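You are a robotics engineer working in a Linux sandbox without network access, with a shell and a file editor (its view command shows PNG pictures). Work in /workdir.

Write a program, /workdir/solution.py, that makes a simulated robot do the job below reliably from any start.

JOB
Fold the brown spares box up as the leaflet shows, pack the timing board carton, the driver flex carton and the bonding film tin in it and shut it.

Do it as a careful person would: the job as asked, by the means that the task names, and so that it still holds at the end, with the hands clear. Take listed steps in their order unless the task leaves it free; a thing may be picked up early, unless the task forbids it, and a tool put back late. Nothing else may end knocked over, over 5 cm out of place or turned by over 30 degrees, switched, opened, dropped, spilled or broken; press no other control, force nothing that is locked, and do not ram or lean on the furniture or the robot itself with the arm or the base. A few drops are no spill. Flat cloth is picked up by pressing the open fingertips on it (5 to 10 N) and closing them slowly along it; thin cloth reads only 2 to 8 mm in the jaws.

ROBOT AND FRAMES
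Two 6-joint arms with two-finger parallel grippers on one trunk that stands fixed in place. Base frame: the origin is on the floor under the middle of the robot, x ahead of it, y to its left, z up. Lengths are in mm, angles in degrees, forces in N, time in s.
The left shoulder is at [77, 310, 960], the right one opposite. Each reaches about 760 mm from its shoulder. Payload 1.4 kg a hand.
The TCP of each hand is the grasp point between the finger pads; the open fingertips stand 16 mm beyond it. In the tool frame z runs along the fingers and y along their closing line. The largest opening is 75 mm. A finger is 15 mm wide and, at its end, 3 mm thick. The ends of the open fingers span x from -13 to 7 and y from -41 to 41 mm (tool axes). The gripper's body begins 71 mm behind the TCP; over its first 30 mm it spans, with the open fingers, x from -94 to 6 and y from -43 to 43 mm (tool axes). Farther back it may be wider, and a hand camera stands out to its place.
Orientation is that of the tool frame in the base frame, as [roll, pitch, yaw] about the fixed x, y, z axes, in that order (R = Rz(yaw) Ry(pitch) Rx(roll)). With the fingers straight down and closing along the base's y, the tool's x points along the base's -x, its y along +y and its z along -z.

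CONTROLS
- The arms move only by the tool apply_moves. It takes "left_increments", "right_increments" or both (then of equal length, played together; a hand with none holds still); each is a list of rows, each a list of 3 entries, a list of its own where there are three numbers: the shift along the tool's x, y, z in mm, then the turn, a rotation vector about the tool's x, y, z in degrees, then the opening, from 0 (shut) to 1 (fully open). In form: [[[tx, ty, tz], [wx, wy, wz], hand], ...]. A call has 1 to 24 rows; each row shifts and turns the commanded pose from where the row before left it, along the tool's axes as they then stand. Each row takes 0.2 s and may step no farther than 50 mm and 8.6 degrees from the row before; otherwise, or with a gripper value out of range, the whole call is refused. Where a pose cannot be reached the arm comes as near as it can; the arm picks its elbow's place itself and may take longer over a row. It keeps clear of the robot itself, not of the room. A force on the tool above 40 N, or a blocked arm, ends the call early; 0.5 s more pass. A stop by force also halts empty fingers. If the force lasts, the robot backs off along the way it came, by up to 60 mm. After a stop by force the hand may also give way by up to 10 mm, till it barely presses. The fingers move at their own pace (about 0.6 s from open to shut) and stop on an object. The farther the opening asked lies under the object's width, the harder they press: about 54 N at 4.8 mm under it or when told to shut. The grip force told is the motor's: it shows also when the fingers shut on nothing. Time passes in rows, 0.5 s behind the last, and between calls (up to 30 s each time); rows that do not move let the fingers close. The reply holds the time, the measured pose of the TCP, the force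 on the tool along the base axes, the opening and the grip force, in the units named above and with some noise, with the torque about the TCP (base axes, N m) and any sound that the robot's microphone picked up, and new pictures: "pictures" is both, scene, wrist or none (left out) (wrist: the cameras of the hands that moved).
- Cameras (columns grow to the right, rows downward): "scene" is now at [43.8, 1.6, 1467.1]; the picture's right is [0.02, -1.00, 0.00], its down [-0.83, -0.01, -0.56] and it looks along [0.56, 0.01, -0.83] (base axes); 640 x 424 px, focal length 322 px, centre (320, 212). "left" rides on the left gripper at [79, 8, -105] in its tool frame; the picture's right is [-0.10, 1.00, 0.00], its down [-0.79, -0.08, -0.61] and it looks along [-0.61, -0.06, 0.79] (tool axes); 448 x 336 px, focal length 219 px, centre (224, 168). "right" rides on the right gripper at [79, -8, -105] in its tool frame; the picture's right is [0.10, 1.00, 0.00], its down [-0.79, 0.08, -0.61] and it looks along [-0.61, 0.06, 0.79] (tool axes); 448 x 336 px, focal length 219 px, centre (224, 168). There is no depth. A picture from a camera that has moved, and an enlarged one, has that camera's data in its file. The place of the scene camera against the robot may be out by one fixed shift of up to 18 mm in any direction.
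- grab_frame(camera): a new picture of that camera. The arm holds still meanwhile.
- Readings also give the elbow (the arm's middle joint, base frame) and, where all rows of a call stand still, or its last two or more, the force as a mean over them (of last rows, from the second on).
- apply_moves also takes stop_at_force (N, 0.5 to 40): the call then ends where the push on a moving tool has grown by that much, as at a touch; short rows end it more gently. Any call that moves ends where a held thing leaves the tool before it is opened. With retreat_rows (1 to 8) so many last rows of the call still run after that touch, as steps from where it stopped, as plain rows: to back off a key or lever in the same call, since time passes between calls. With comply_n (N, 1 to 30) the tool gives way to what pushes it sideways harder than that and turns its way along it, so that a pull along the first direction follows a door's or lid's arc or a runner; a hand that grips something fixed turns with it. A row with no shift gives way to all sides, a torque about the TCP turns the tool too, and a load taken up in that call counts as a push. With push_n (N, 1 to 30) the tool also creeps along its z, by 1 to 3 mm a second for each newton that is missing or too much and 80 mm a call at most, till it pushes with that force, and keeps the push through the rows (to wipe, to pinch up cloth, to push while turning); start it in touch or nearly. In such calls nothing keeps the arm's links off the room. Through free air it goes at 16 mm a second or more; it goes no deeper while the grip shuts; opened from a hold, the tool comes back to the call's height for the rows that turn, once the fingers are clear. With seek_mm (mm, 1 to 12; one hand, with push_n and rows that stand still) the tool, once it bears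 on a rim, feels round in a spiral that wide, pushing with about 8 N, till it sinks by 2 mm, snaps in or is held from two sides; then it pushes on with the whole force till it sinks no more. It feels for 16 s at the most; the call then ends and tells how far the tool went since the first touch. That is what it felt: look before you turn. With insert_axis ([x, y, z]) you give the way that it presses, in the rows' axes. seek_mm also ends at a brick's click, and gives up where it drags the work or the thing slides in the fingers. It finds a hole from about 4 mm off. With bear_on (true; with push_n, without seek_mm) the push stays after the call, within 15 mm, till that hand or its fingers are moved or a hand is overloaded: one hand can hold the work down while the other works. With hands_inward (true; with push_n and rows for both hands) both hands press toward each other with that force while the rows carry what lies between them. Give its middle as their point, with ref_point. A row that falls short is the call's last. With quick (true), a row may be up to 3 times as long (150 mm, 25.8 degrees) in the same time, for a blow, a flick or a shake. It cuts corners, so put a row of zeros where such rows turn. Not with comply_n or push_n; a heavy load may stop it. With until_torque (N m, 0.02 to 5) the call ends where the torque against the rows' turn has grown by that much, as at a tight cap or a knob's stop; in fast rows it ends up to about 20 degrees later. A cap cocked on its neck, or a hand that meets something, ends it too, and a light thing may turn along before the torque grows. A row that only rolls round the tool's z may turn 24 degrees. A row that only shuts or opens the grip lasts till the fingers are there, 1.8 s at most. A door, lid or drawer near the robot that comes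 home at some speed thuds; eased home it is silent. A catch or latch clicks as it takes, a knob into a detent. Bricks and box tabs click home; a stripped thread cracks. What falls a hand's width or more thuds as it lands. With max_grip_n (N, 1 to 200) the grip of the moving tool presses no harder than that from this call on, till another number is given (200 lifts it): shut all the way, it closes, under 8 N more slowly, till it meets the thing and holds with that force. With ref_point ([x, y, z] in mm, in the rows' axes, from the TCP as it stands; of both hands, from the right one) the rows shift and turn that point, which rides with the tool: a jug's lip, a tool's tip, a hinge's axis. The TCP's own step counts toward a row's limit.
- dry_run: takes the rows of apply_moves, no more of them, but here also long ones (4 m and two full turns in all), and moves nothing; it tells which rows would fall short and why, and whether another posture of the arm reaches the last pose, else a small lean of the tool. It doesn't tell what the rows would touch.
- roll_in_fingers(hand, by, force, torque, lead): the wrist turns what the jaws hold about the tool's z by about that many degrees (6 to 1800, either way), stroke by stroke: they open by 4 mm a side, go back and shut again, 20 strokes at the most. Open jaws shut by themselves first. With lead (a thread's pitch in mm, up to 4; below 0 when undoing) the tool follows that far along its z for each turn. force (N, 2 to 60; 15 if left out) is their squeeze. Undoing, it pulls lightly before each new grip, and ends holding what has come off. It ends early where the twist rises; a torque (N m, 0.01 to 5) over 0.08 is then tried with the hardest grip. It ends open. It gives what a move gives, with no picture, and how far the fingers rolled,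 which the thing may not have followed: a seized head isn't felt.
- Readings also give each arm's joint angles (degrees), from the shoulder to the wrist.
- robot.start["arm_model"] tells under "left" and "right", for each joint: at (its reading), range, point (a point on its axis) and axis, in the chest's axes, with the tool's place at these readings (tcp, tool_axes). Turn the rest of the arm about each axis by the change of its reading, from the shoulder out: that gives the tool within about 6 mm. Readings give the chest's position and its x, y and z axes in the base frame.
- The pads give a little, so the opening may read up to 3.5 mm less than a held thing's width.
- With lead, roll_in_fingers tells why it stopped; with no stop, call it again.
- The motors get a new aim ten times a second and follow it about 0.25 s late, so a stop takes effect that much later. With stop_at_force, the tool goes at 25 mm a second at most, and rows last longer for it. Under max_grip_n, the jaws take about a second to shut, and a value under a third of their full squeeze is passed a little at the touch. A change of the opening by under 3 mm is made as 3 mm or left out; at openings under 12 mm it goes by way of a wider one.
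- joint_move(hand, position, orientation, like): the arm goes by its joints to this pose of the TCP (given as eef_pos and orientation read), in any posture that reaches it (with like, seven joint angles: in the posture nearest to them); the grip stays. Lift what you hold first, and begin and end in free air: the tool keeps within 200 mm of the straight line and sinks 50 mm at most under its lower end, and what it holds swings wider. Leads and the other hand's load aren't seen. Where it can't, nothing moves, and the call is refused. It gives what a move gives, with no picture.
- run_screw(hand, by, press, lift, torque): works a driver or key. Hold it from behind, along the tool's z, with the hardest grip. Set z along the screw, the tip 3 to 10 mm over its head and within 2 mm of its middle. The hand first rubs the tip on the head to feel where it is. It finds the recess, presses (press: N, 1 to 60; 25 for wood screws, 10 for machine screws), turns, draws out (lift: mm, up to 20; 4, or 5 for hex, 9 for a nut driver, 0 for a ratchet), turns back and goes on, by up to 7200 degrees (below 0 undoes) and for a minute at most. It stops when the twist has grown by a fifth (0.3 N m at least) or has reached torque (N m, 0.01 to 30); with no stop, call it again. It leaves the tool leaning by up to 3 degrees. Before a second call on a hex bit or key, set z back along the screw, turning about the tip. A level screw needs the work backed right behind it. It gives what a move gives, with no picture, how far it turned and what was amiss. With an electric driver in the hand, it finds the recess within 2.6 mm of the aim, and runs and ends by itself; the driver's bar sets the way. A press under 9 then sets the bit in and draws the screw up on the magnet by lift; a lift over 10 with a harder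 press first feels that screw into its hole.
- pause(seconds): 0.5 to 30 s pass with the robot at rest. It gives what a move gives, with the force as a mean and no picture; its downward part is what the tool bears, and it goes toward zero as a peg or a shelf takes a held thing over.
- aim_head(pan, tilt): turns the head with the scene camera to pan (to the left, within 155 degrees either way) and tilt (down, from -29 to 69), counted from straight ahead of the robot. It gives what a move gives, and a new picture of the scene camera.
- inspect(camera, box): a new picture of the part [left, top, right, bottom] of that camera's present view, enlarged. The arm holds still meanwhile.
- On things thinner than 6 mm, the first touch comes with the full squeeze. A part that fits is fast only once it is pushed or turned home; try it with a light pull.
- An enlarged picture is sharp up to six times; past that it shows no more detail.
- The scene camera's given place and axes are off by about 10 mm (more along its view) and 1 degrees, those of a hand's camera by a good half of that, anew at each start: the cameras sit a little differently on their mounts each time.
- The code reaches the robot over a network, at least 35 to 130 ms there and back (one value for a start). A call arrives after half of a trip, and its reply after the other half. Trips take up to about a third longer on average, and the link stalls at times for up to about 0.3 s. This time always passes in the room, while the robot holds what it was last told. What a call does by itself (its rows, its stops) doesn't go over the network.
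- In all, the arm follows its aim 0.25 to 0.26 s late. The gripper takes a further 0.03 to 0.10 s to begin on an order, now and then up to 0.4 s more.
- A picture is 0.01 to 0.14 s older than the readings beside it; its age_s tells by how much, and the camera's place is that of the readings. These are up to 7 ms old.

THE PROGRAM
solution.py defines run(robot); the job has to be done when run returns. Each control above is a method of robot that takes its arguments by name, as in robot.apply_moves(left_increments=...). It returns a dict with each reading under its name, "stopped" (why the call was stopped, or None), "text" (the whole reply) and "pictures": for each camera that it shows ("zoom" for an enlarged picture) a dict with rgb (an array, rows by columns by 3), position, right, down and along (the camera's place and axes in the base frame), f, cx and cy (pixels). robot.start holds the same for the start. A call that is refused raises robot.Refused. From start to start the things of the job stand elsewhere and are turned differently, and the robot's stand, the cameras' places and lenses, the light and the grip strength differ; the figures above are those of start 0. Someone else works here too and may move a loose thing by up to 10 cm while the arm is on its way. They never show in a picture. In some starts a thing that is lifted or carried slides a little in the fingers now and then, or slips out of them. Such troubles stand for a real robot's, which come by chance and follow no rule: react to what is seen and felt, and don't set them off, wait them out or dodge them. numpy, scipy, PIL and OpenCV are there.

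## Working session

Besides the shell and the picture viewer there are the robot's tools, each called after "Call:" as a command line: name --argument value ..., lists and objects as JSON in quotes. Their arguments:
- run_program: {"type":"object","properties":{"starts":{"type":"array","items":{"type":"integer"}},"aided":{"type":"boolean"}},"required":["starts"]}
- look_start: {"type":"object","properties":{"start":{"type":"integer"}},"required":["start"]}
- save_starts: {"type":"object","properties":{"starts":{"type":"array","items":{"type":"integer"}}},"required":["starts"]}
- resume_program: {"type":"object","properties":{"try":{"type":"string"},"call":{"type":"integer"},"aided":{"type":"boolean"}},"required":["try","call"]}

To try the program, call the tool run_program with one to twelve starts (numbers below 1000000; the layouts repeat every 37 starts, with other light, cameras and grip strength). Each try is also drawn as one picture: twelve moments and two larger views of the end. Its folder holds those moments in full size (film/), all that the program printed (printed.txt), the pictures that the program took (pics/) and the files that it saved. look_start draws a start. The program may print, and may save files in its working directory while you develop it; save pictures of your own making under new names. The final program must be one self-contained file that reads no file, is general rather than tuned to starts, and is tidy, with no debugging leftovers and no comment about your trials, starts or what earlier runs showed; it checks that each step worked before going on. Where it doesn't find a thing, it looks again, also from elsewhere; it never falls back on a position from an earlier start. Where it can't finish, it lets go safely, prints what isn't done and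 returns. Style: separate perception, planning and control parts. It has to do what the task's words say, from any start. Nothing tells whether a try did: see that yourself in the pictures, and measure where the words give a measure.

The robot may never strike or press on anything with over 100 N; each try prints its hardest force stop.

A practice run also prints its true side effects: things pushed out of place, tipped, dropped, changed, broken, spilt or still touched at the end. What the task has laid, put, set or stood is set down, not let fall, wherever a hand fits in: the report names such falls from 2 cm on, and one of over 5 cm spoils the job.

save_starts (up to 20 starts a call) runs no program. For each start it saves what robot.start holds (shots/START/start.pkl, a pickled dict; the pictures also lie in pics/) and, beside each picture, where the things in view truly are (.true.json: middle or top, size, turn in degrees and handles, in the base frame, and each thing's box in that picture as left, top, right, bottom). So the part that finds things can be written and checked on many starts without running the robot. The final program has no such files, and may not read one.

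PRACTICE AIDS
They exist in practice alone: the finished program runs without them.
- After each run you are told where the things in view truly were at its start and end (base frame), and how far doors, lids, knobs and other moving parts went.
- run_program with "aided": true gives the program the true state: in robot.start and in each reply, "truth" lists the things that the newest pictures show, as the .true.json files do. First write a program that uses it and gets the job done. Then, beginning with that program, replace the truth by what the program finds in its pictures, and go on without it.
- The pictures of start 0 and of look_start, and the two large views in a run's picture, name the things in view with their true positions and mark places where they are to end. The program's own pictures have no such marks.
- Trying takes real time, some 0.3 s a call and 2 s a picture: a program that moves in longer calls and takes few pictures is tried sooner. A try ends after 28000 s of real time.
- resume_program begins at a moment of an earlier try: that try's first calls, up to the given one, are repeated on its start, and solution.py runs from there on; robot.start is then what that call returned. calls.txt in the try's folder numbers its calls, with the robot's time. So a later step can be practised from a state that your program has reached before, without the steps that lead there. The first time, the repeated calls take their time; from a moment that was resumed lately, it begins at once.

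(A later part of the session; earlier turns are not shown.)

```bash
cd /workdir; ls; ls src dev; wc -l src/*.py dev/ops.py dev/h.py dev/fake.py; cat use.sh; cat solution.py
```

```text
dev
mont.py
old
pics
runs
shots
solution.py
src
start0
tmp
use.sh
dev:
e10.py
e11.py
e12.py
e13.py
e14.py
e15.py
e16.py
e17.py
e18.py
e19.py
e20.py
e9.py
fake.py
h.py
ops.py
t10.py
t11.py
t12.py
t13.py
t14.py
t7.py
t8.py
t9.py

src:
blank.py
ctl.py
geo.py
job.py
plan.py
see.py
  105 src/blank.py
  332 src/ctl.py
   92 src/geo.py
   77 src/job.py
  176 src/plan.py
  121 src/see.py
  103 dev/ops.py
   69 dev/h.py
   35 dev/fake.py
 1110 total
#!/bin/bash
cat > /workdir/solution.py <<EOT
import sys
sys.path.insert(0,'/workdir/dev'); sys.dont_write_bytecode=True
from $1 import run
EOT
import sys
sys.path.insert(0,'/workdir/dev'); sys.dont_write_bytecode=True
from e18 import run
```

```bash
cd /workdir; cat src/geo.py src/blank.py
```

```text
import cv2
import numpy as np
from scipy import ndimage
from scipy.optimize import least_squares
from scipy.spatial.transform import Rotation

# =============================================================================
# Geometry. Poses are 4 x 4 matrices; lengths in mm, angles in degrees.
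# =============================================================================

X, Y, Z = np.eye(3)


class Trouble(Exception):
    """A step of the job cannot be finished."""


def sin(degrees):
    return np.sin(np.radians(degrees))


def cos(degrees):
    return np.cos(np.radians(degrees))


def length(vector):
    return float(np.linalg.norm(vector))


def wrap(degrees, period=360.0):
    """The same angle between minus and plus half a period."""
    return (degrees + period / 2) % period - period / 2


def rot(axis, degrees):
    x, y, z = np.asarray(axis) / length(axis)
    cross = np.array([[0, -z, y], [z, 0, -x], [-y, x, 0]])
    return np.eye(3) + sin(degrees) * cross + (1 - cos(degrees)) * cross @ cross


def rotvec(rotation):
    return Rotation.from_matrix(rotation).as_rotvec(degrees=True)


def frame(rotation=np.eye(3), origin=(0, 0, 0)):
    pose = np.eye(4)
    pose[:3, :3], pose[:3, 3] = rotation, origin
    return pose


def shift(offset):
    return frame(origin=offset)


def turn_about(point, axis, degrees):
    rotation = rot(axis, degrees)
    return frame(rotation, point - rotation @ point)


def nudge(twist):
    """The pose for a shift followed by a rotation vector."""
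    return frame(Rotation.from_rotvec(twist[3:], degrees=True).as_matrix(), twist[:3])


def twist_of(pose):
    return np.r_[pose[:3, 3], rotvec(pose[:3, :3])]


def inverse(pose):
    return frame(pose[:3, :3].T, -pose[:3, :3].T @ pose[:3, 3])


def apply(pose, points):
    return np.asarray(points, float) @ pose[:3, :3].T + pose[:3, 3]


def yaw_of(pose):
    return float(np.degrees(np.arctan2(pose[1, 0], pose[0, 0])))


def between(first, last, part):
    return first @ nudge(twist_of(inverse(first) @ last) * part)


def steps_between(first, last, stride, turn):
    """How many steps of at most this stride and turn lead from one pose to another."""
    twist = twist_of(inverse(first) @ last)
    return int(np.ceil(max(length(twist[:3]) / stride, length(twist[3:]) / turn, 1)))


def orthonormal(*columns):
    return Rotation.from_matrix(np.column_stack(columns)).as_matrix()
from geo import *

# =============================================================================
# The box. Its frame lies on the table under the middle of its base: x to the
# right, y towards the lid, z up. A crease reads 0 when flat and 90 when folded.
# =============================================================================

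CARD = 2.7
LEFT, RIGHT = -1, 1
BLANK_MIDDLE = np.array([0, 56.0, 0])


def mirrored(outline):
    return [(-x, y) for x, y in outline[::-1]]


def symmetric(half):
    return half + mirrored(half)


class Panel:
    """A flat part of the blank and the crease that joins it to its parent."""

    def __init__(self, parent, crease, axis, outline):
        self.parent = parent
        self.crease = np.array([*crease, CARD / 2])
        self.axis = np.array(axis, float)
        self.outline = np.array(outline, float)


def die_cut():
    """The panels by name, parents first, with their outlines counter-clockwise."""
    panels = {
        'base': Panel(None, (0, 0), X, symmetric([(86.5, -69), (86.5, 69)])),
        'front': Panel('base', (0, -69), -X, symmetric([(88, -114.2), (88, -74), (86.8, -69)])),
        'top': Panel('front', (0, -114.2), -X, symmetric([(83.5, -120.9), (83.9, -114.2)])),
        'inner': Panel('top', (0, -120.9), -X, symmetric(
            [(29.9, -162.7), (31.8, -165.7), (63.3, -165.7), (65.1, -162.7), (81, -162.7), (83.5, -120.9)])),
        'back': Panel('base', (0, 69), X, symmetric([(86.5, 69), (86.5, 113.8)])),
        'lid': Panel('back', (0, 113.8), X, symmetric([(82.9, 113.8), (82.9, 241.8)])),
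        'flap': Panel('lid', (0, 241.8), X, symmetric([(77.1, 241.8), (65.7, 278.8)])),
    }
    for side, place in ((RIGHT, list), (LEFT, mirrored)):
        panels['side', side] = Panel('base', (86.5 * side, 0), -side * Y, place(
            [(86.5, -65.8), (131.7, -65.8), (131.7, 65.8), (86.5, 65.8)]))
        panels['front ear', side] = Panel(('side', side), (0, -65.8), -X, place(
            [(89.9, -65.8), (89.9, -123.6), (119.8, -123.6), (129.7, -103.4), (129.7, -65.8)]))
        panels['back ear', side] = Panel(('side', side), (0, 65.8), X, place(
            [(89.9, 65.8), (129.7, 65.8), (129.7, 98.5), (120.1, 117.8), (89.9, 117.8)]))
        panels['wing', side] = Panel('lid', (82 * side, 0), -side * Y, place(
            [(82, 120.4), (89.3, 121.8), (97.9, 128.3), (107.8, 140.5), (119.3, 160.8), (119.3, 220.8), (82, 236)]))
    return panels


PANELS = die_cut()
SLOTS = [np.array(place([(29.4, -64), (29.4, -59.8), (66.1, -59.8), (66.1, -64)])) for place in (list, mirrored)]


def panel_poses(folds):
    """For each panel, the pose that takes it from the flat blank to where these crease angles put it."""
    poses = {'base': np.eye(4)}
    for name, panel in PANELS.items():
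        if panel.parent:
            poses[name] = poses[panel.parent] @ turn_about(panel.crease, panel.axis, folds.get(name, 0.0))
    return poses


def within(outline, point):
    return cv2.pointPolygonTest(np.float32(outline), (float(point[0]), float(point[1])), True) > -0.01


def on_card(point):
    return any(within(panel.outline, point) for panel in PANELS.values()) and not any(
        within(slot, point) for slot in SLOTS)


class Rim:
    """Points along edges of the box, in its frame, with the way that leads off the card at each."""

    def __init__(self, points, tangents, normals, narrow):
        self.points, self.tangents, self.normals = np.array(points), np.array(tangents), np.array(normals)
        self.narrow = np.array(narrow)      # more card follows close behind these


def flat_rim(names):
    """The cut edges of these panels as they lie flat."""
    outlines = [PANELS[name].outline for name in names] + (SLOTS if 'base' in names else [])
    samples = []
    for outline in outlines:
        for first, last in zip(outline, np.roll(outline, -1, 0)):
            span = length(last - first)
            along = np.r_[last - first, 0] / span
            normal = np.cross(along, Z)
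            count = int(span / 5) if span > 8 else 0
            for k in range(count):
                point = np.r_[first, CARD] + along * (2.5 + (span - 5) * (k + 0.5) / count)
                if not on_card(point + 1.2 * normal):
                    samples.append((point, along, normal, on_card(point + 6 * normal)))
    return Rim(*zip(*samples))


LID_PANELS = ['back', 'lid', 'flap', ('wing', LEFT), ('wing', RIGHT)]
BLANK_RIM = flat_rim(PANELS)
SPINE_RIM = flat_rim(['base', 'front', 'top', 'inner'] + LID_PANELS)
LID_RIM = flat_rim(LID_PANELS)
```

```bash
cd /workdir; cat src/ctl.py
```

```text
from see import *

# =============================================================================
# Control
# =============================================================================

HANDS = {LEFT: 'left', RIGHT: 'right'}
JOINTS = [0, 1, 3, 4, 5, 6]                                 # the readings that belong to driven joints
LAG = np.array([0.22, 0.95, 0.45, 0.5, 0.57, 0.42])          # how far friction holds each joint back
STIFFNESS = np.radians([80, 80, 80, 10, 10, 10]) * 1000     # of the motors, N mm per degree
FLEX = np.array([0.06, 0.05, 0.1, 0.4, 0.4, 0.4]) / 1000    # beyond the motors, degrees per N mm
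PLAY = np.array([0.15, 0.0, 0.0, 0.05, 0.05, 0.05])         # of the gears, to either side
TIP = np.array([0.5, 0.0, 16.0])                            # between the ends of the fingers, in the tool frame
FULL_OPENING = 75.0
TRUNK_CORNER = np.array([168.0, 845.0])                     # x and z of the upper front edge of the robot's stand
HAND_BALLS = [([79, 0, -105], 38), ([-44, 0, -120], 62)]    # round the camera and the gripper's body


def joint_angles(reply, hand):
    return np.array(reply[hand + '_joint angles'])[JOINTS]


def told_pose(reply, hand):
    rotation = Rotation.from_euler('xyz', reply[hand + '_orientation'], degrees=True).as_matrix()
    return frame(rotation, reply[hand + '_eef_pos'])


class Chain:
    """The kinematics of an arm as its controller has them."""

    def __init__(self, start, hand):
        model = start['arm_model'][hand]
        chest = Z * round(start['chest position'][2])
        self.zero = np.array(model['at'])[JOINTS]
        self.low, self.high = np.array(model['range'])[JOINTS].T
        self.points = np.array(model['point'])[JOINTS] + chest
        self.axes = np.array(model['axis'])[JOINTS]
        self.tool = frame(orthonormal(*model['tool_axes']), model['tcp'] + chest)

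    def links(self, angles):
        """The tool's pose, and a point and the axis of each joint."""
        pose, points, axes = np.eye(4), [], []
        for point, axis, angle in zip(self.points, self.axes, angles - self.zero):
            points.append(apply(pose, point))
            axes.append(pose[:3, :3] @ axis)
            pose = pose @ turn_about(point, axis, angle)
        return pose @ self.tool, np.array(points), np.array(axes)

    def pose(self, angles):
        return self.links(angles)[0]

    def solve(self, target, angles):
        """The joint angles near the given ones that reach the target, or None."""
        scale = np.array([1, 1, 1, 3, 3, 3.0])
        for _ in range(60):
            pose, points, axes = self.links(angles)
            error = np.r_[target[:3, 3] - pose[:3, 3], rotvec(target[:3, :3] @ pose[:3, :3].T)] * scale
            if np.abs(error).max() < 0.02:
                return angles
            slopes = np.vstack([np.radians(np.cross(axes, pose[:3, 3] - points).T), axes.T]) * scale[:, None]
            change = np.linalg.solve(slopes.T @ slopes + 0.01 * np.eye(6), slopes.T @ error)
            angles = np.clip(angles + change * min(1, 20 / np.abs(change).max()), self.low, self.high)
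        return None

    def clear_of_trunk(self, angles):
        pose = self.pose(angles)
        return all(length(np.maximum(apply(pose, centre)[::2] - TRUNK_CORNER, 0)) > radius
                   for centre, radius in HAND_BALLS)

    def torques(self, angles, point, force):
        """The joint torques with which this point of the tool pushes with this force."""
        pose, points, axes = self.links(angles)
        return np.cross(axes, apply(pose, point) - points) @ force

    def weight_torques(self, angles):
        """The joint torques that carry the arm's own weight."""
        pose, points, axes = self.links(angles)
        middles = (points[1:4] + points[2:5]) / 2
        centres = [*middles, apply(pose, [-44, 0, -150]), apply(pose, [-35, 0, -90])]
        torques = np.zeros(6)
        for link, (centre, weight) in enumerate(zip(centres, (13.7, 9.8, 4.4, 3.9, 6.9)), 2):
            torques[:link] += weight * np.cross(axes[:link], centre - points[:link])[:, 2]
        return torques


class Step:
    """What an arm is to do at one moment. What is left out stays as it was."""

    def __init__(self, pose=None, opening=None, push=None, point=None, angles=None):
        self.pose = pose            # of the tool
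        self.opening = opening      # of the fingers
        self.push = push            # the force with which the tool is to push
        self.point = point          # the point of the tool that pushes
        self.angles = angles        # of the joints, worked out from the pose

    def towards(self, other, part, angles):
        """The step that lies this part of the way to another one."""
        def blend(mine, its):
            return mine if its is None else mine + (np.asarray(its, float) - mine) * part
        return Step(None, blend(self.opening, other.opening), blend(self.push, other.push),
                    blend(self.point, other.point), angles)


class Arm:
    """One soft arm: where it truly is, and the command that brings it to a pose with a push."""

    def __init__(self, start, hand):
        self.hand = hand
        self.chain = Chain(start, hand)
        self.camera = inverse(told_pose(start, hand)) @ View(start['pictures'][hand]).pose
        self.offsets = np.zeros(6)          # true joint angles less their readings
        self.mount = np.eye(4)              # true place of the arm's foot against its told one
        self.lens = np.eye(4)               # true place of the hand camera against its told one
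        self.read(start)
        self.goal = Step(opening=start[hand + '_grip_width'], point=TIP)
        self.forget_command()

    def read(self, reply):
        """Takes the joint angles from the told pose, which is given more finely than they are."""
        coarse = joint_angles(reply, self.hand)
        fine = self.chain.solve(told_pose(reply, self.hand), coarse)
        self.reading = coarse if fine is None or np.abs(fine - coarse).max() > 0.3 else fine

    def forget_command(self):
        """Takes the present readings as the command, as the robot does after a stop."""
        self.command = self.reading.copy()
        self.lead = np.zeros(6)             # against the friction
        self.trim = np.zeros(6)             # against the error that was left
        self.goal.push = np.zeros(3)
        self.goal.angles = self.angles

    def slack(self, angles, strain):
        """How far the links lie beyond the readings when the command leads these by the strain."""
        friction = np.clip(strain, -LAG, LAG)
        torques = self.chain.weight_torques(angles) + STIFFNESS * (strain - friction)
        return self.offsets - FLEX * torques - PLAY * friction / LAG

    @property
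    def angles(self):
        return self.reading + self.slack(self.reading, self.command - self.reading)

    @property
    def pose(self):
        return self.pose_at(self.angles)

    @property
    def aim(self):
        return self.pose_at(self.goal.angles)

    @property
    def miss(self):
        """How far the pushing point is from its goal."""
        return apply(self.pose, self.goal.point) - apply(self.aim, self.goal.point)

    def pose_at(self, angles):
        return self.mount @ self.chain.pose(angles)

    def solve(self, pose, near=None):
        angles = self.chain.solve(inverse(self.mount) @ pose, self.goal.angles if near is None else near)
        return angles if angles is not None and self.chain.clear_of_trunk(angles) else None

    def line(self, steps, stride=20.0, turn=5.0, rise=4.0, last=None, least=1):
        """A path along straight lines through the steps, by at most this stride, turn and rise of force a row."""
        path = [last or self.goal]
        for step in steps:
            first = path[-1]
            start = self.pose_at(first.angles)
            end = start if step.pose is None else step.pose
            count = max(least, steps_between(start, end, stride, turn))
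            if step.push is not None:
                count = max(count, int(np.ceil(length(step.push - first.push) / rise)))
            for k in range(1, count + 1):
                angles = self.solve(between(start, end, k / count), path[-1].angles)
                if angles is None:
                    raise Trouble(f'the {self.hand} hand cannot reach {end[:3, 3].round()}')
                path.append(first.towards(step, k / count, angles))
        return path[1:]

    def command_for(self, step):
        """The command for the next step: it leads by the friction and by the push."""
        change = step.angles - self.goal.angles
        self.lead = np.clip(self.lead + 6 * change, -LAG, LAG)
        self.trim *= 0.97 ** np.abs(change).max()
        self.goal = step
        strain = self.lead + self.trim + self.chain.torques(step.angles, step.point, step.push) / STIFFNESS
        command = step.angles - self.slack(step.angles, strain) + strain
        return np.clip(command, self.chain.low + 0.1, self.chain.high - 0.1)

    def correct(self):
        """Changes lead and trim so that the joints make up what they still lack."""
        lack = self.goal.angles - self.angles
        pose, points, axes = self.chain.links(self.angles)
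        levers = np.linalg.norm(np.cross(axes, apply(pose, self.goal.point) - points), axis=1)
        lacking = np.abs(np.radians(lack)) * levers > 0.5
        sliding = np.sign(lack) * self.lead > 0.5 * LAG
        self.trim += np.where(lacking & sliding, 0.8 * lack, 0)
        self.trim[lacking & ~sliding] = 0
        self.lead = np.where(lacking & ~sliding, np.sign(lack) * LAG * 0.7, self.lead)

    def rows_needed(self, command):
        return steps_between(self.chain.pose(self.command), self.chain.pose(command), 44, 7.6)

    def rows(self, command, count):
        """That many rows of apply_moves, which lead to the command."""
        poses = [self.chain.pose(self.command + (command - self.command) * k / count) for k in range(count + 1)]
        self.command = command
        twists = [twist_of(inverse(first) @ last) for first, last in zip(poses, poses[1:])]
        opening = float(np.clip(self.goal.opening / FULL_OPENING, 0, 1))
        return [[twist[:3].tolist(), twist[3:].tolist(), opening] for twist in twists]

    def calibrate(self, sightings):
        """Fits the arm's errors to sightings (reading, command, true pose of the camera, its covariance)."""
        spread = np.r_[[3.0] * 6, 6, 6, 6, 0.7, 0.7, 0.7, 15, 15, 15, 1, 1, 2]
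        self.offsets = np.zeros(6)
        angles = [reading + self.slack(reading, command - reading) for reading, command, *_ in sightings]
        noise = np.diag([0.3, 0.3, 0.3, 0.1, 0.1, 0.1]) ** 2
        whiteners = [np.linalg.inv(np.linalg.cholesky(covariance + noise)) for *_, covariance in sightings]

        def mount(errors):
            return shift(self.chain.points[0]) @ nudge(errors[12:]) @ shift(-self.chain.points[0])

        def misses(errors):
            foot, lens = mount(errors), self.camera @ nudge(errors[6:12])
            twists = [whitener @ twist_of(inverse(seen) @ foot @ self.chain.pose(q + errors[:6]) @ lens)
                      for q, whitener, (_, _, seen, _) in zip(angles, whiteners, sightings)]
            return np.r_[np.ravel(twists), errors / spread]

        errors = least_squares(misses, np.zeros(18), x_scale=spread, max_nfev=6).x
        fit = least_squares(misses, errors, x_scale=spread, loss='soft_l1', f_scale=2, max_nfev=10)
        self.offsets, self.lens, self.mount = fit.x[:6], nudge(fit.x[6:12]), mount(fit.x)
        self.goal.angles = self.angles
        return float(np.median(np.abs(fit.fun[:-18])))


class Rig:
    """Both arms and the cameras."""

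    def __init__(self, robot):
        self.robot = robot
        self.reply = robot.start
        self.arms = {side: Arm(robot.start, hand) for side, hand in HANDS.items()}
        self.head = None                    # the latest wide view of the scene camera
        self.head_error = np.eye(4)         # true pose of that camera against its told one

    def note(self, reply):
        self.reply = reply
        for arm in self.arms.values():
            arm.read(reply)
        return reply

    def synchronise(self, side):
        """Makes the robot's command and the one kept here the same, by a move to a stated pose."""
        arm = self.arms[side]
        pose = arm.chain.pose(arm.command)
        orientation = Rotation.from_matrix(pose[:3, :3]).as_euler('xyz', degrees=True)
        self.note(self.robot.joint_move(hand=arm.hand, position=pose[:3, 3].tolist(), orientation=orientation.tolist(),
                                        like=np.insert(arm.command, 2, 0).tolist()))

    def play(self, paths, **options):
        """Runs the arms together along their paths, given by side."""
        rows = {self.arms[side]: [] for side in paths}
        for k in range(max(map(len, paths.values()))):
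            commands = {arm: arm.command_for(path[min(k, len(path) - 1)]) for arm, path in zip(rows, paths.values())}
            count = max(arm.rows_needed(command) for arm, command in commands.items())
            for arm, command in commands.items():
                rows[arm] += arm.rows(command, count)
        for first in range(0, max(map(len, rows.values())), 24):
            increments = {arm.hand + '_increments': each[first:first + 24] for arm, each in rows.items()}
            reply = self.note(self.robot.apply_moves(**increments, **options))
            if reply['stopped'] or 'out of reach' in reply['text']:
                for side in paths:
                    self.arms[side].forget_command()
                    if not reply['stopped']:
                        self.synchronise(side)
                raise Trouble('a move was stopped: ' + (reply['stopped'] or 'out of reach'))

    def move(self, side, *steps, stride=20.0, turn=5.0, **options):
        self.play({side: self.arms[side].line(steps, stride, turn)}, **options)

    def move_both(self, steps, stride=20.0, turn=5.0):
        """Moves the hands through their steps, given by side, so that they reach each step together."""
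        paths = {side: [] for side in steps}
        for together in zip(*steps.values()):
            legs = [self.arms[side].line([step], stride, turn, last=(paths[side] or [None])[-1])
                    for side, step in zip(steps, together)]
            count = max(map(len, legs))
            for side, step in zip(steps, together):
                paths[side] += self.arms[side].line([step], last=(paths[side] or [None])[-1], least=count)
        self.play(paths)

    def settle(self, *sides, within=1.2):
        """Corrects the commands till the hands, in free air, are at their goals."""
        for _ in range(4):
            astray = [side for side in sides if length(self.arms[side].miss) > within]
            if not astray:
                return
            for side in astray:
                self.arms[side].correct()
            self.play({side: [self.arms[side].goal] for side in astray})

    def width(self, side):
        return self.reply[HANDS[side] + '_grip_width']

    def force(self, side):
        return np.array(self.reply[HANDS[side] + '_contact_force'])

    def picture(self, camera):
        return View(self.robot.grab_frame(camera=camera)['pictures'][camera])

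    def hand_view(self, side):
        """A picture of this hand's camera, with the camera's true pose."""
        arm = self.arms[side]
        view = self.picture(arm.hand)
        view.pose = arm.pose @ arm.camera @ arm.lens
        return view

    def scene_view(self):
        self.head = self.picture('scene')
        self.head.pose = self.head_error @ self.head.pose
        return self.head

    def close_view(self, points):
        """An enlarged picture of the scene camera that shows these points."""
        pixels = self.head.project(points)
        size = np.array(self.head.rgb.shape[1::-1], float)
        middle = (pixels.min(0) + pixels.max(0)) / 2
        half = size / 2 * min(1.0, (np.ptp(pixels, axis=0) / size).max() * 1.15)
        middle = np.clip(middle, half, size - half)
        box = [int(round(edge)) for edge in (*(middle - half), *(middle + half))]
        view = View(self.robot.inspect(camera='scene', box=box)['pictures']['zoom'])
        view.pose = self.head.pose
        return view
```

```bash
cd /workdir; cat src/plan.py src/job.py
```

```text
from ctl import *

# =============================================================================
# Planning
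# =============================================================================

HAND_CORNERS = np.array([[x, y, z] for x, z, half in ((6, 16, 41), (-94, -71, 43), (92, -105, 21))
                         for y in (-half, half)])
DRAG_SPOTS = [(68, -149), (110, -98), (110, 92), (105, 168), (105, 208), (54, 264)]    # near corners of panels


def upright(heading):
    """The tool pointing straight down, with its x axis (the camera's side) along this level heading."""
    return np.column_stack([heading, np.cross(-Z, heading), -Z])


def tool_at(rotation, place, point=TIP):
    """The pose of the tool that is turned so and has this point of it at this place."""
    return frame(rotation, place - rotation @ point)


def parking_pose(side, table):
    return frame(upright(-X), [260, -side * 440, table + 220])


def survey_poses(arm, side, box, count=12):
    """Varied postures from which the hand's camera sees the flat blank, ordered so that the ways are short."""
    chance = np.random.default_rng(0)
    table = box[2, 3]
    farthest = apply(box, BLANK_RIM.points)[:, 0].max() - 60
    postures = []
    for _ in range(600):
        rotation = (rot(Z, side * chance.uniform(-60, 100)) @ rot(X, chance.uniform(-35, 35))
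                    @ rot(Y, chance.uniform(-25, 30)) @ upright(-X))
        spot = apply(box, [chance.uniform(-70, 70), chance.uniform(-80, 60), 0])
        eye = spot - rotation @ [-0.4, 0, 0.92] * chance.uniform(180, 250)
        pose = tool_at(rotation, eye, arm.camera[:3, 3])
        corners = apply(pose, HAND_CORNERS)
        if corners[:, 2].min() < table + 75 or corners[:, 0].max() > farthest or corners[:, 0].min() < 190:
            continue
        angles = arm.solve(pose)
        if angles is not None and np.minimum(angles - arm.chain.low, arm.chain.high - angles).min() > 6:
            postures.append(angles)
        if len(postures) == 5 * count:
            break
    postures = np.array(postures)
    scaled = postures / postures.std(0)
    chosen = [0]
    while len(chosen) < count:
        chosen.append(np.linalg.norm(scaled[:, None] - scaled[chosen], axis=2).min(1).argmax())
    ordered = [arm.goal.angles]
    while chosen:
        nearest = min(chosen, key=lambda k: np.abs(postures[k] - ordered[-1]).max())
        chosen.remove(nearest)
        ordered.append(postures[nearest])
    return [arm.pose_at(angles) for angles in ordered[1:]]


def clear_of(pose, floor):
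    """The pose, raised if need be till all of the hand is above the floor."""
    return shift(Z * max(0.0, floor - apply(pose, HAND_CORNERS)[:, 2].min())) @ pose


def transit(arm, pose, floor, opening=None, near=None):
    """A path that rises above the floor, swings over to above the pose and comes straight down to it."""
    path = arm.line([Step(clear_of(arm.aim, floor), push=np.zeros(3))], stride=25)
    above = arm.solve(clear_of(pose, floor), near)
    if above is None:
        raise Trouble(f'the {arm.hand} hand cannot reach {pose[:3, 3].round()}')
    first = path[-1]
    count = int(np.abs(above - first.angles).max() / 6) + 1
    for k in range(1, count + 1):
        angles = first.angles + (above - first.angles) * k / count
        raised = arm.solve(clear_of(arm.pose_at(angles), floor), angles)
        path.append(first.towards(Step(opening=opening), 1, angles if raised is None else raised))
    return path + arm.line([Step(pose)], stride=25, last=path[-1])


def ease(arm, poses, near=None):
    """How far the joints stay from their limits and the arm from being stretched along these poses; and the first posture."""
    margin, first = np.inf, None
    for pose in poses:
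        near = arm.solve(pose, near)
        if near is None:
            return -np.inf, None
        first = near if first is None else first
        margin = min(margin, (near - arm.chain.low).min(), (arm.chain.high - near).min(), near[2] - 30)
    return margin, first


def pressing(heading, lean):
    """The tool with its camera towards this heading and its top leaning that way too."""
    return rot(np.cross(Z, heading), lean) @ upright(heading)


def slid(box, target, part):
    """The blank's pose this part of the way to the target, turning about its middle."""
    rotation = rot(Z, yaw_of(box) + wrap(yaw_of(target) - yaw_of(box)) * part)
    middle = apply(box, BLANK_MIDDLE) * (1 - part) + apply(target, BLANK_MIDDLE) * part
    return frame(rotation, middle - rotation @ BLANK_MIDDLE)


def drag_stroke(arms, boxes, table_edge):
    """For each hand, the fingertip's poses that slide the blank through the box poses; None if there are none."""
    spots = [[side * x, y, CARD] for x, y in DRAG_SPOTS for side in (LEFT, RIGHT)]
    tracks = [np.array([apply(box, spot) for box in boxes]) for spot in spots]
    choices = {}
    for side, arm in arms.items():
        choices[side] = []
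        for track in tracks:
            towards_foot = (arm.chain.points[0] - track.mean(0)) * [1, 1, 0]
            rotation = pressing(towards_foot / length(towards_foot), 20)
            poses = [tool_at(rotation, place) for place in track]
            if track[:, 0].min() > max(table_edge + 20, 260) and (side * track[:, 1]).max() < 40:
                margin = ease(arm, poses)[0]
                if margin > 3:
                    choices[side].append((min(margin, 15), track, poses))
    best, stroke = 0, None
    for left_margin, left_track, left_poses in choices[LEFT]:
        for right_margin, right_track, right_poses in choices[RIGHT]:
            gap = (left_track - right_track)[:, 1].min()
            score = min(gap, 220) + 3 * min(left_margin, right_margin)
            if gap > 140 and score > best:
                best, stroke = score, {LEFT: left_poses, RIGHT: right_poses}
    return stroke


def crease_frame(name, along):
    """A frame on the table under this place of a panel's crease: x towards the panel's free edge, z up."""
    panel = PANELS[name]
    outward = np.cross(Z, panel.axis)
    return frame(np.column_stack([outward, -panel.axis, Z]), panel.crease * [1, 1, 0] + along * np.abs(panel.axis))


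def fingertip(crease, facing, x, z, lean, push=(0, 0)):
    """The shut fingers at a place in a crease's frame, their top leaning towards its x, pushing along its x and z."""
    rotation = rot(Y, lean) @ upright(facing * Y)
    return Step(crease @ tool_at(rotation, np.array([x, 0, z])), 0, crease[:3, :3] @ [push[0], 0, push[1]], TIP)


def straddle(crease, facing, lean, inset, tilt, width, lift=0.0, push=0.0, opening=None):
    """The jaws across a crease, the inner fingertip inset on the card, their top tilted inward."""
    point = TIP - facing * Y * (width / 2 + 1.5) + X * 6 * np.sign(lean)
    rotation = rot(Y, -tilt) @ pressing(facing * Y, lean)
    return Step(crease @ tool_at(rotation, np.array([-inset, 0, CARD + lift]), point),
                width if opening is None else opening, -Z * push, point)


def clasp(crease, facing, lean, angle, radius, opening=0.0, push=0.0, offset=(0, 0)):
    """The jaws on both faces of a panel that stands at this angle, their tips this far from its crease."""
    place = np.array([radius * cos(angle) + offset[0], 0, CARD / 2 + radius * sin(angle) + offset[1]])
    return Step(crease @ tool_at(rot(Y, 90 - angle) @ pressing(facing * Y, lean), place), opening, -Z * push, TIP)


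OUTER, INNER = 1, -1


class Jaws:
    """Steps for jaws that close across a crease. Places and pushes are given along the crease frame's x and z."""

    def __init__(self, crease, facing, lean):
        self.crease, self.facing, self.lean = crease, facing, lean

    def fingertip(self, finger, width):
        return TIP + finger * self.facing * Y * width / 2 + X * 6 * np.sign(self.lean)

    def step(self, finger, x, z, tilt, width, push=(0, 0), opening=None):
        """This finger's tip at a place, with the top of the tool tilted inward."""
        point = self.fingertip(finger, width)
        rotation = rot(Y, -tilt) @ pressing(self.facing * Y, self.lean)
        return Step(self.crease @ tool_at(rotation, np.array([x, 0, z]), point), width if opening is None else opening,
                    self.crease[:3, :3] @ [push[0], 0, push[1]], point)

    def place(self, pose, finger, width):
        """Where this finger's tip is when the tool has this pose."""
        return apply(inverse(self.crease) @ pose, self.fingertip(finger, width))[::2]
from plan import *

# =============================================================================
# The job
# =============================================================================

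BENCH_HEIGHT = 740.0    # a first guess; the blank's size in the pictures corrects it


def levelled(pose):
    return frame(rot(Z, yaw_of(pose)), pose[:3, 3])


class Job:
    def __init__(self, robot):
        self.rig = Rig(robot)
        self.arms = self.rig.arms
        self.table = BENCH_HEIGHT
        self.box = None
        self.table_edge = 250.0
        self.sightings = {LEFT: [], RIGHT: []}

    def go(self, poses, opening=None, height=90):
        """Takes hands through free air, at this height over the table or more, to their poses, given by side."""
        self.rig.play({side: transit(self.arms[side], pose, self.table + height, opening)
                       for side, pose in poses.items()})

    def park(self, *sides, height=90):
        self.go({side: parking_pose(side, self.table) for side in sides}, height=height)

    def find_blank(self):
        view = self.rig.scene_view()
        rough, share = search_blank(view, self.table)
        camera, _, fitting = locate_camera(view, rough, (8, 5, 3, 2, 2))
        seen = view.pose @ inverse(camera) @ rough
        close = self.rig.close_view(apply(seen, BLANK_RIM.points))
        camera, _, fitting = locate_camera(close, seen, (8, 5, 3, 2, 2))
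        seen = view.pose @ inverse(camera) @ seen
        self.box = levelled(seen)
        self.table = self.box[2, 3]
        self.rig.head_error = self.box @ inverse(seen)
        view.pose = self.rig.head_error @ view.pose

    def find_again(self, rim):
        view = self.rig.close_view(apply(self.box, np.vstack([rim.points + 15 * rim.normals])))
        self.box, share = locate_box(view, self.box, rim)
        return share

    def find_blank_again(self):
        self.box, _ = search_blank(self.rig.scene_view(), self.table)
        return self.find_again(BLANK_RIM)

    def calibrate(self, side):
        arm = self.arms[side]
        for k, pose in enumerate(survey_poses(arm, side, self.box)):
            self.go({side: pose}, height=70)
            camera, covariance, fitting = locate_camera(self.rig.hand_view(side), self.box)
            if fitting > 90:
                self.sightings[side].append((arm.reading, arm.command, camera, covariance))
                if k in (0, 2):
                    arm.calibrate(self.sightings[side])
        print(arm.calibrate(self.sightings[side]))

    def drag(self, target):
        """Slides the blank to the target under a fingertip of each hand."""
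        boxes = [slid(self.box, target, part) for part in np.linspace(0, 1, 7)]
        stroke = drag_stroke(self.arms, boxes, self.table_edge)
        self.go({side: shift(Z * 25) @ poses[0] for side, poses in stroke.items()}, 0)
        steps = {}
        for side, poses in stroke.items():
            steps[side] = [Step(shift(Z * 5) @ poses[0], point=TIP), Step(poses[0], push=-Z * 7)]
            for first, last in zip(poses, poses[1:]):
                way = last[:3, 3] - first[:3, 3]
                steps[side].append(Step(last, push=7 * (0.45 * way / max(length(way), 1.0) - Z)))
            steps[side] += [Step(push=-Z * 2), Step(shift(Z * 20) @ poses[-1], push=np.zeros(3))]
        self.rig.move_both(steps, stride=12)
        self.box = target
```

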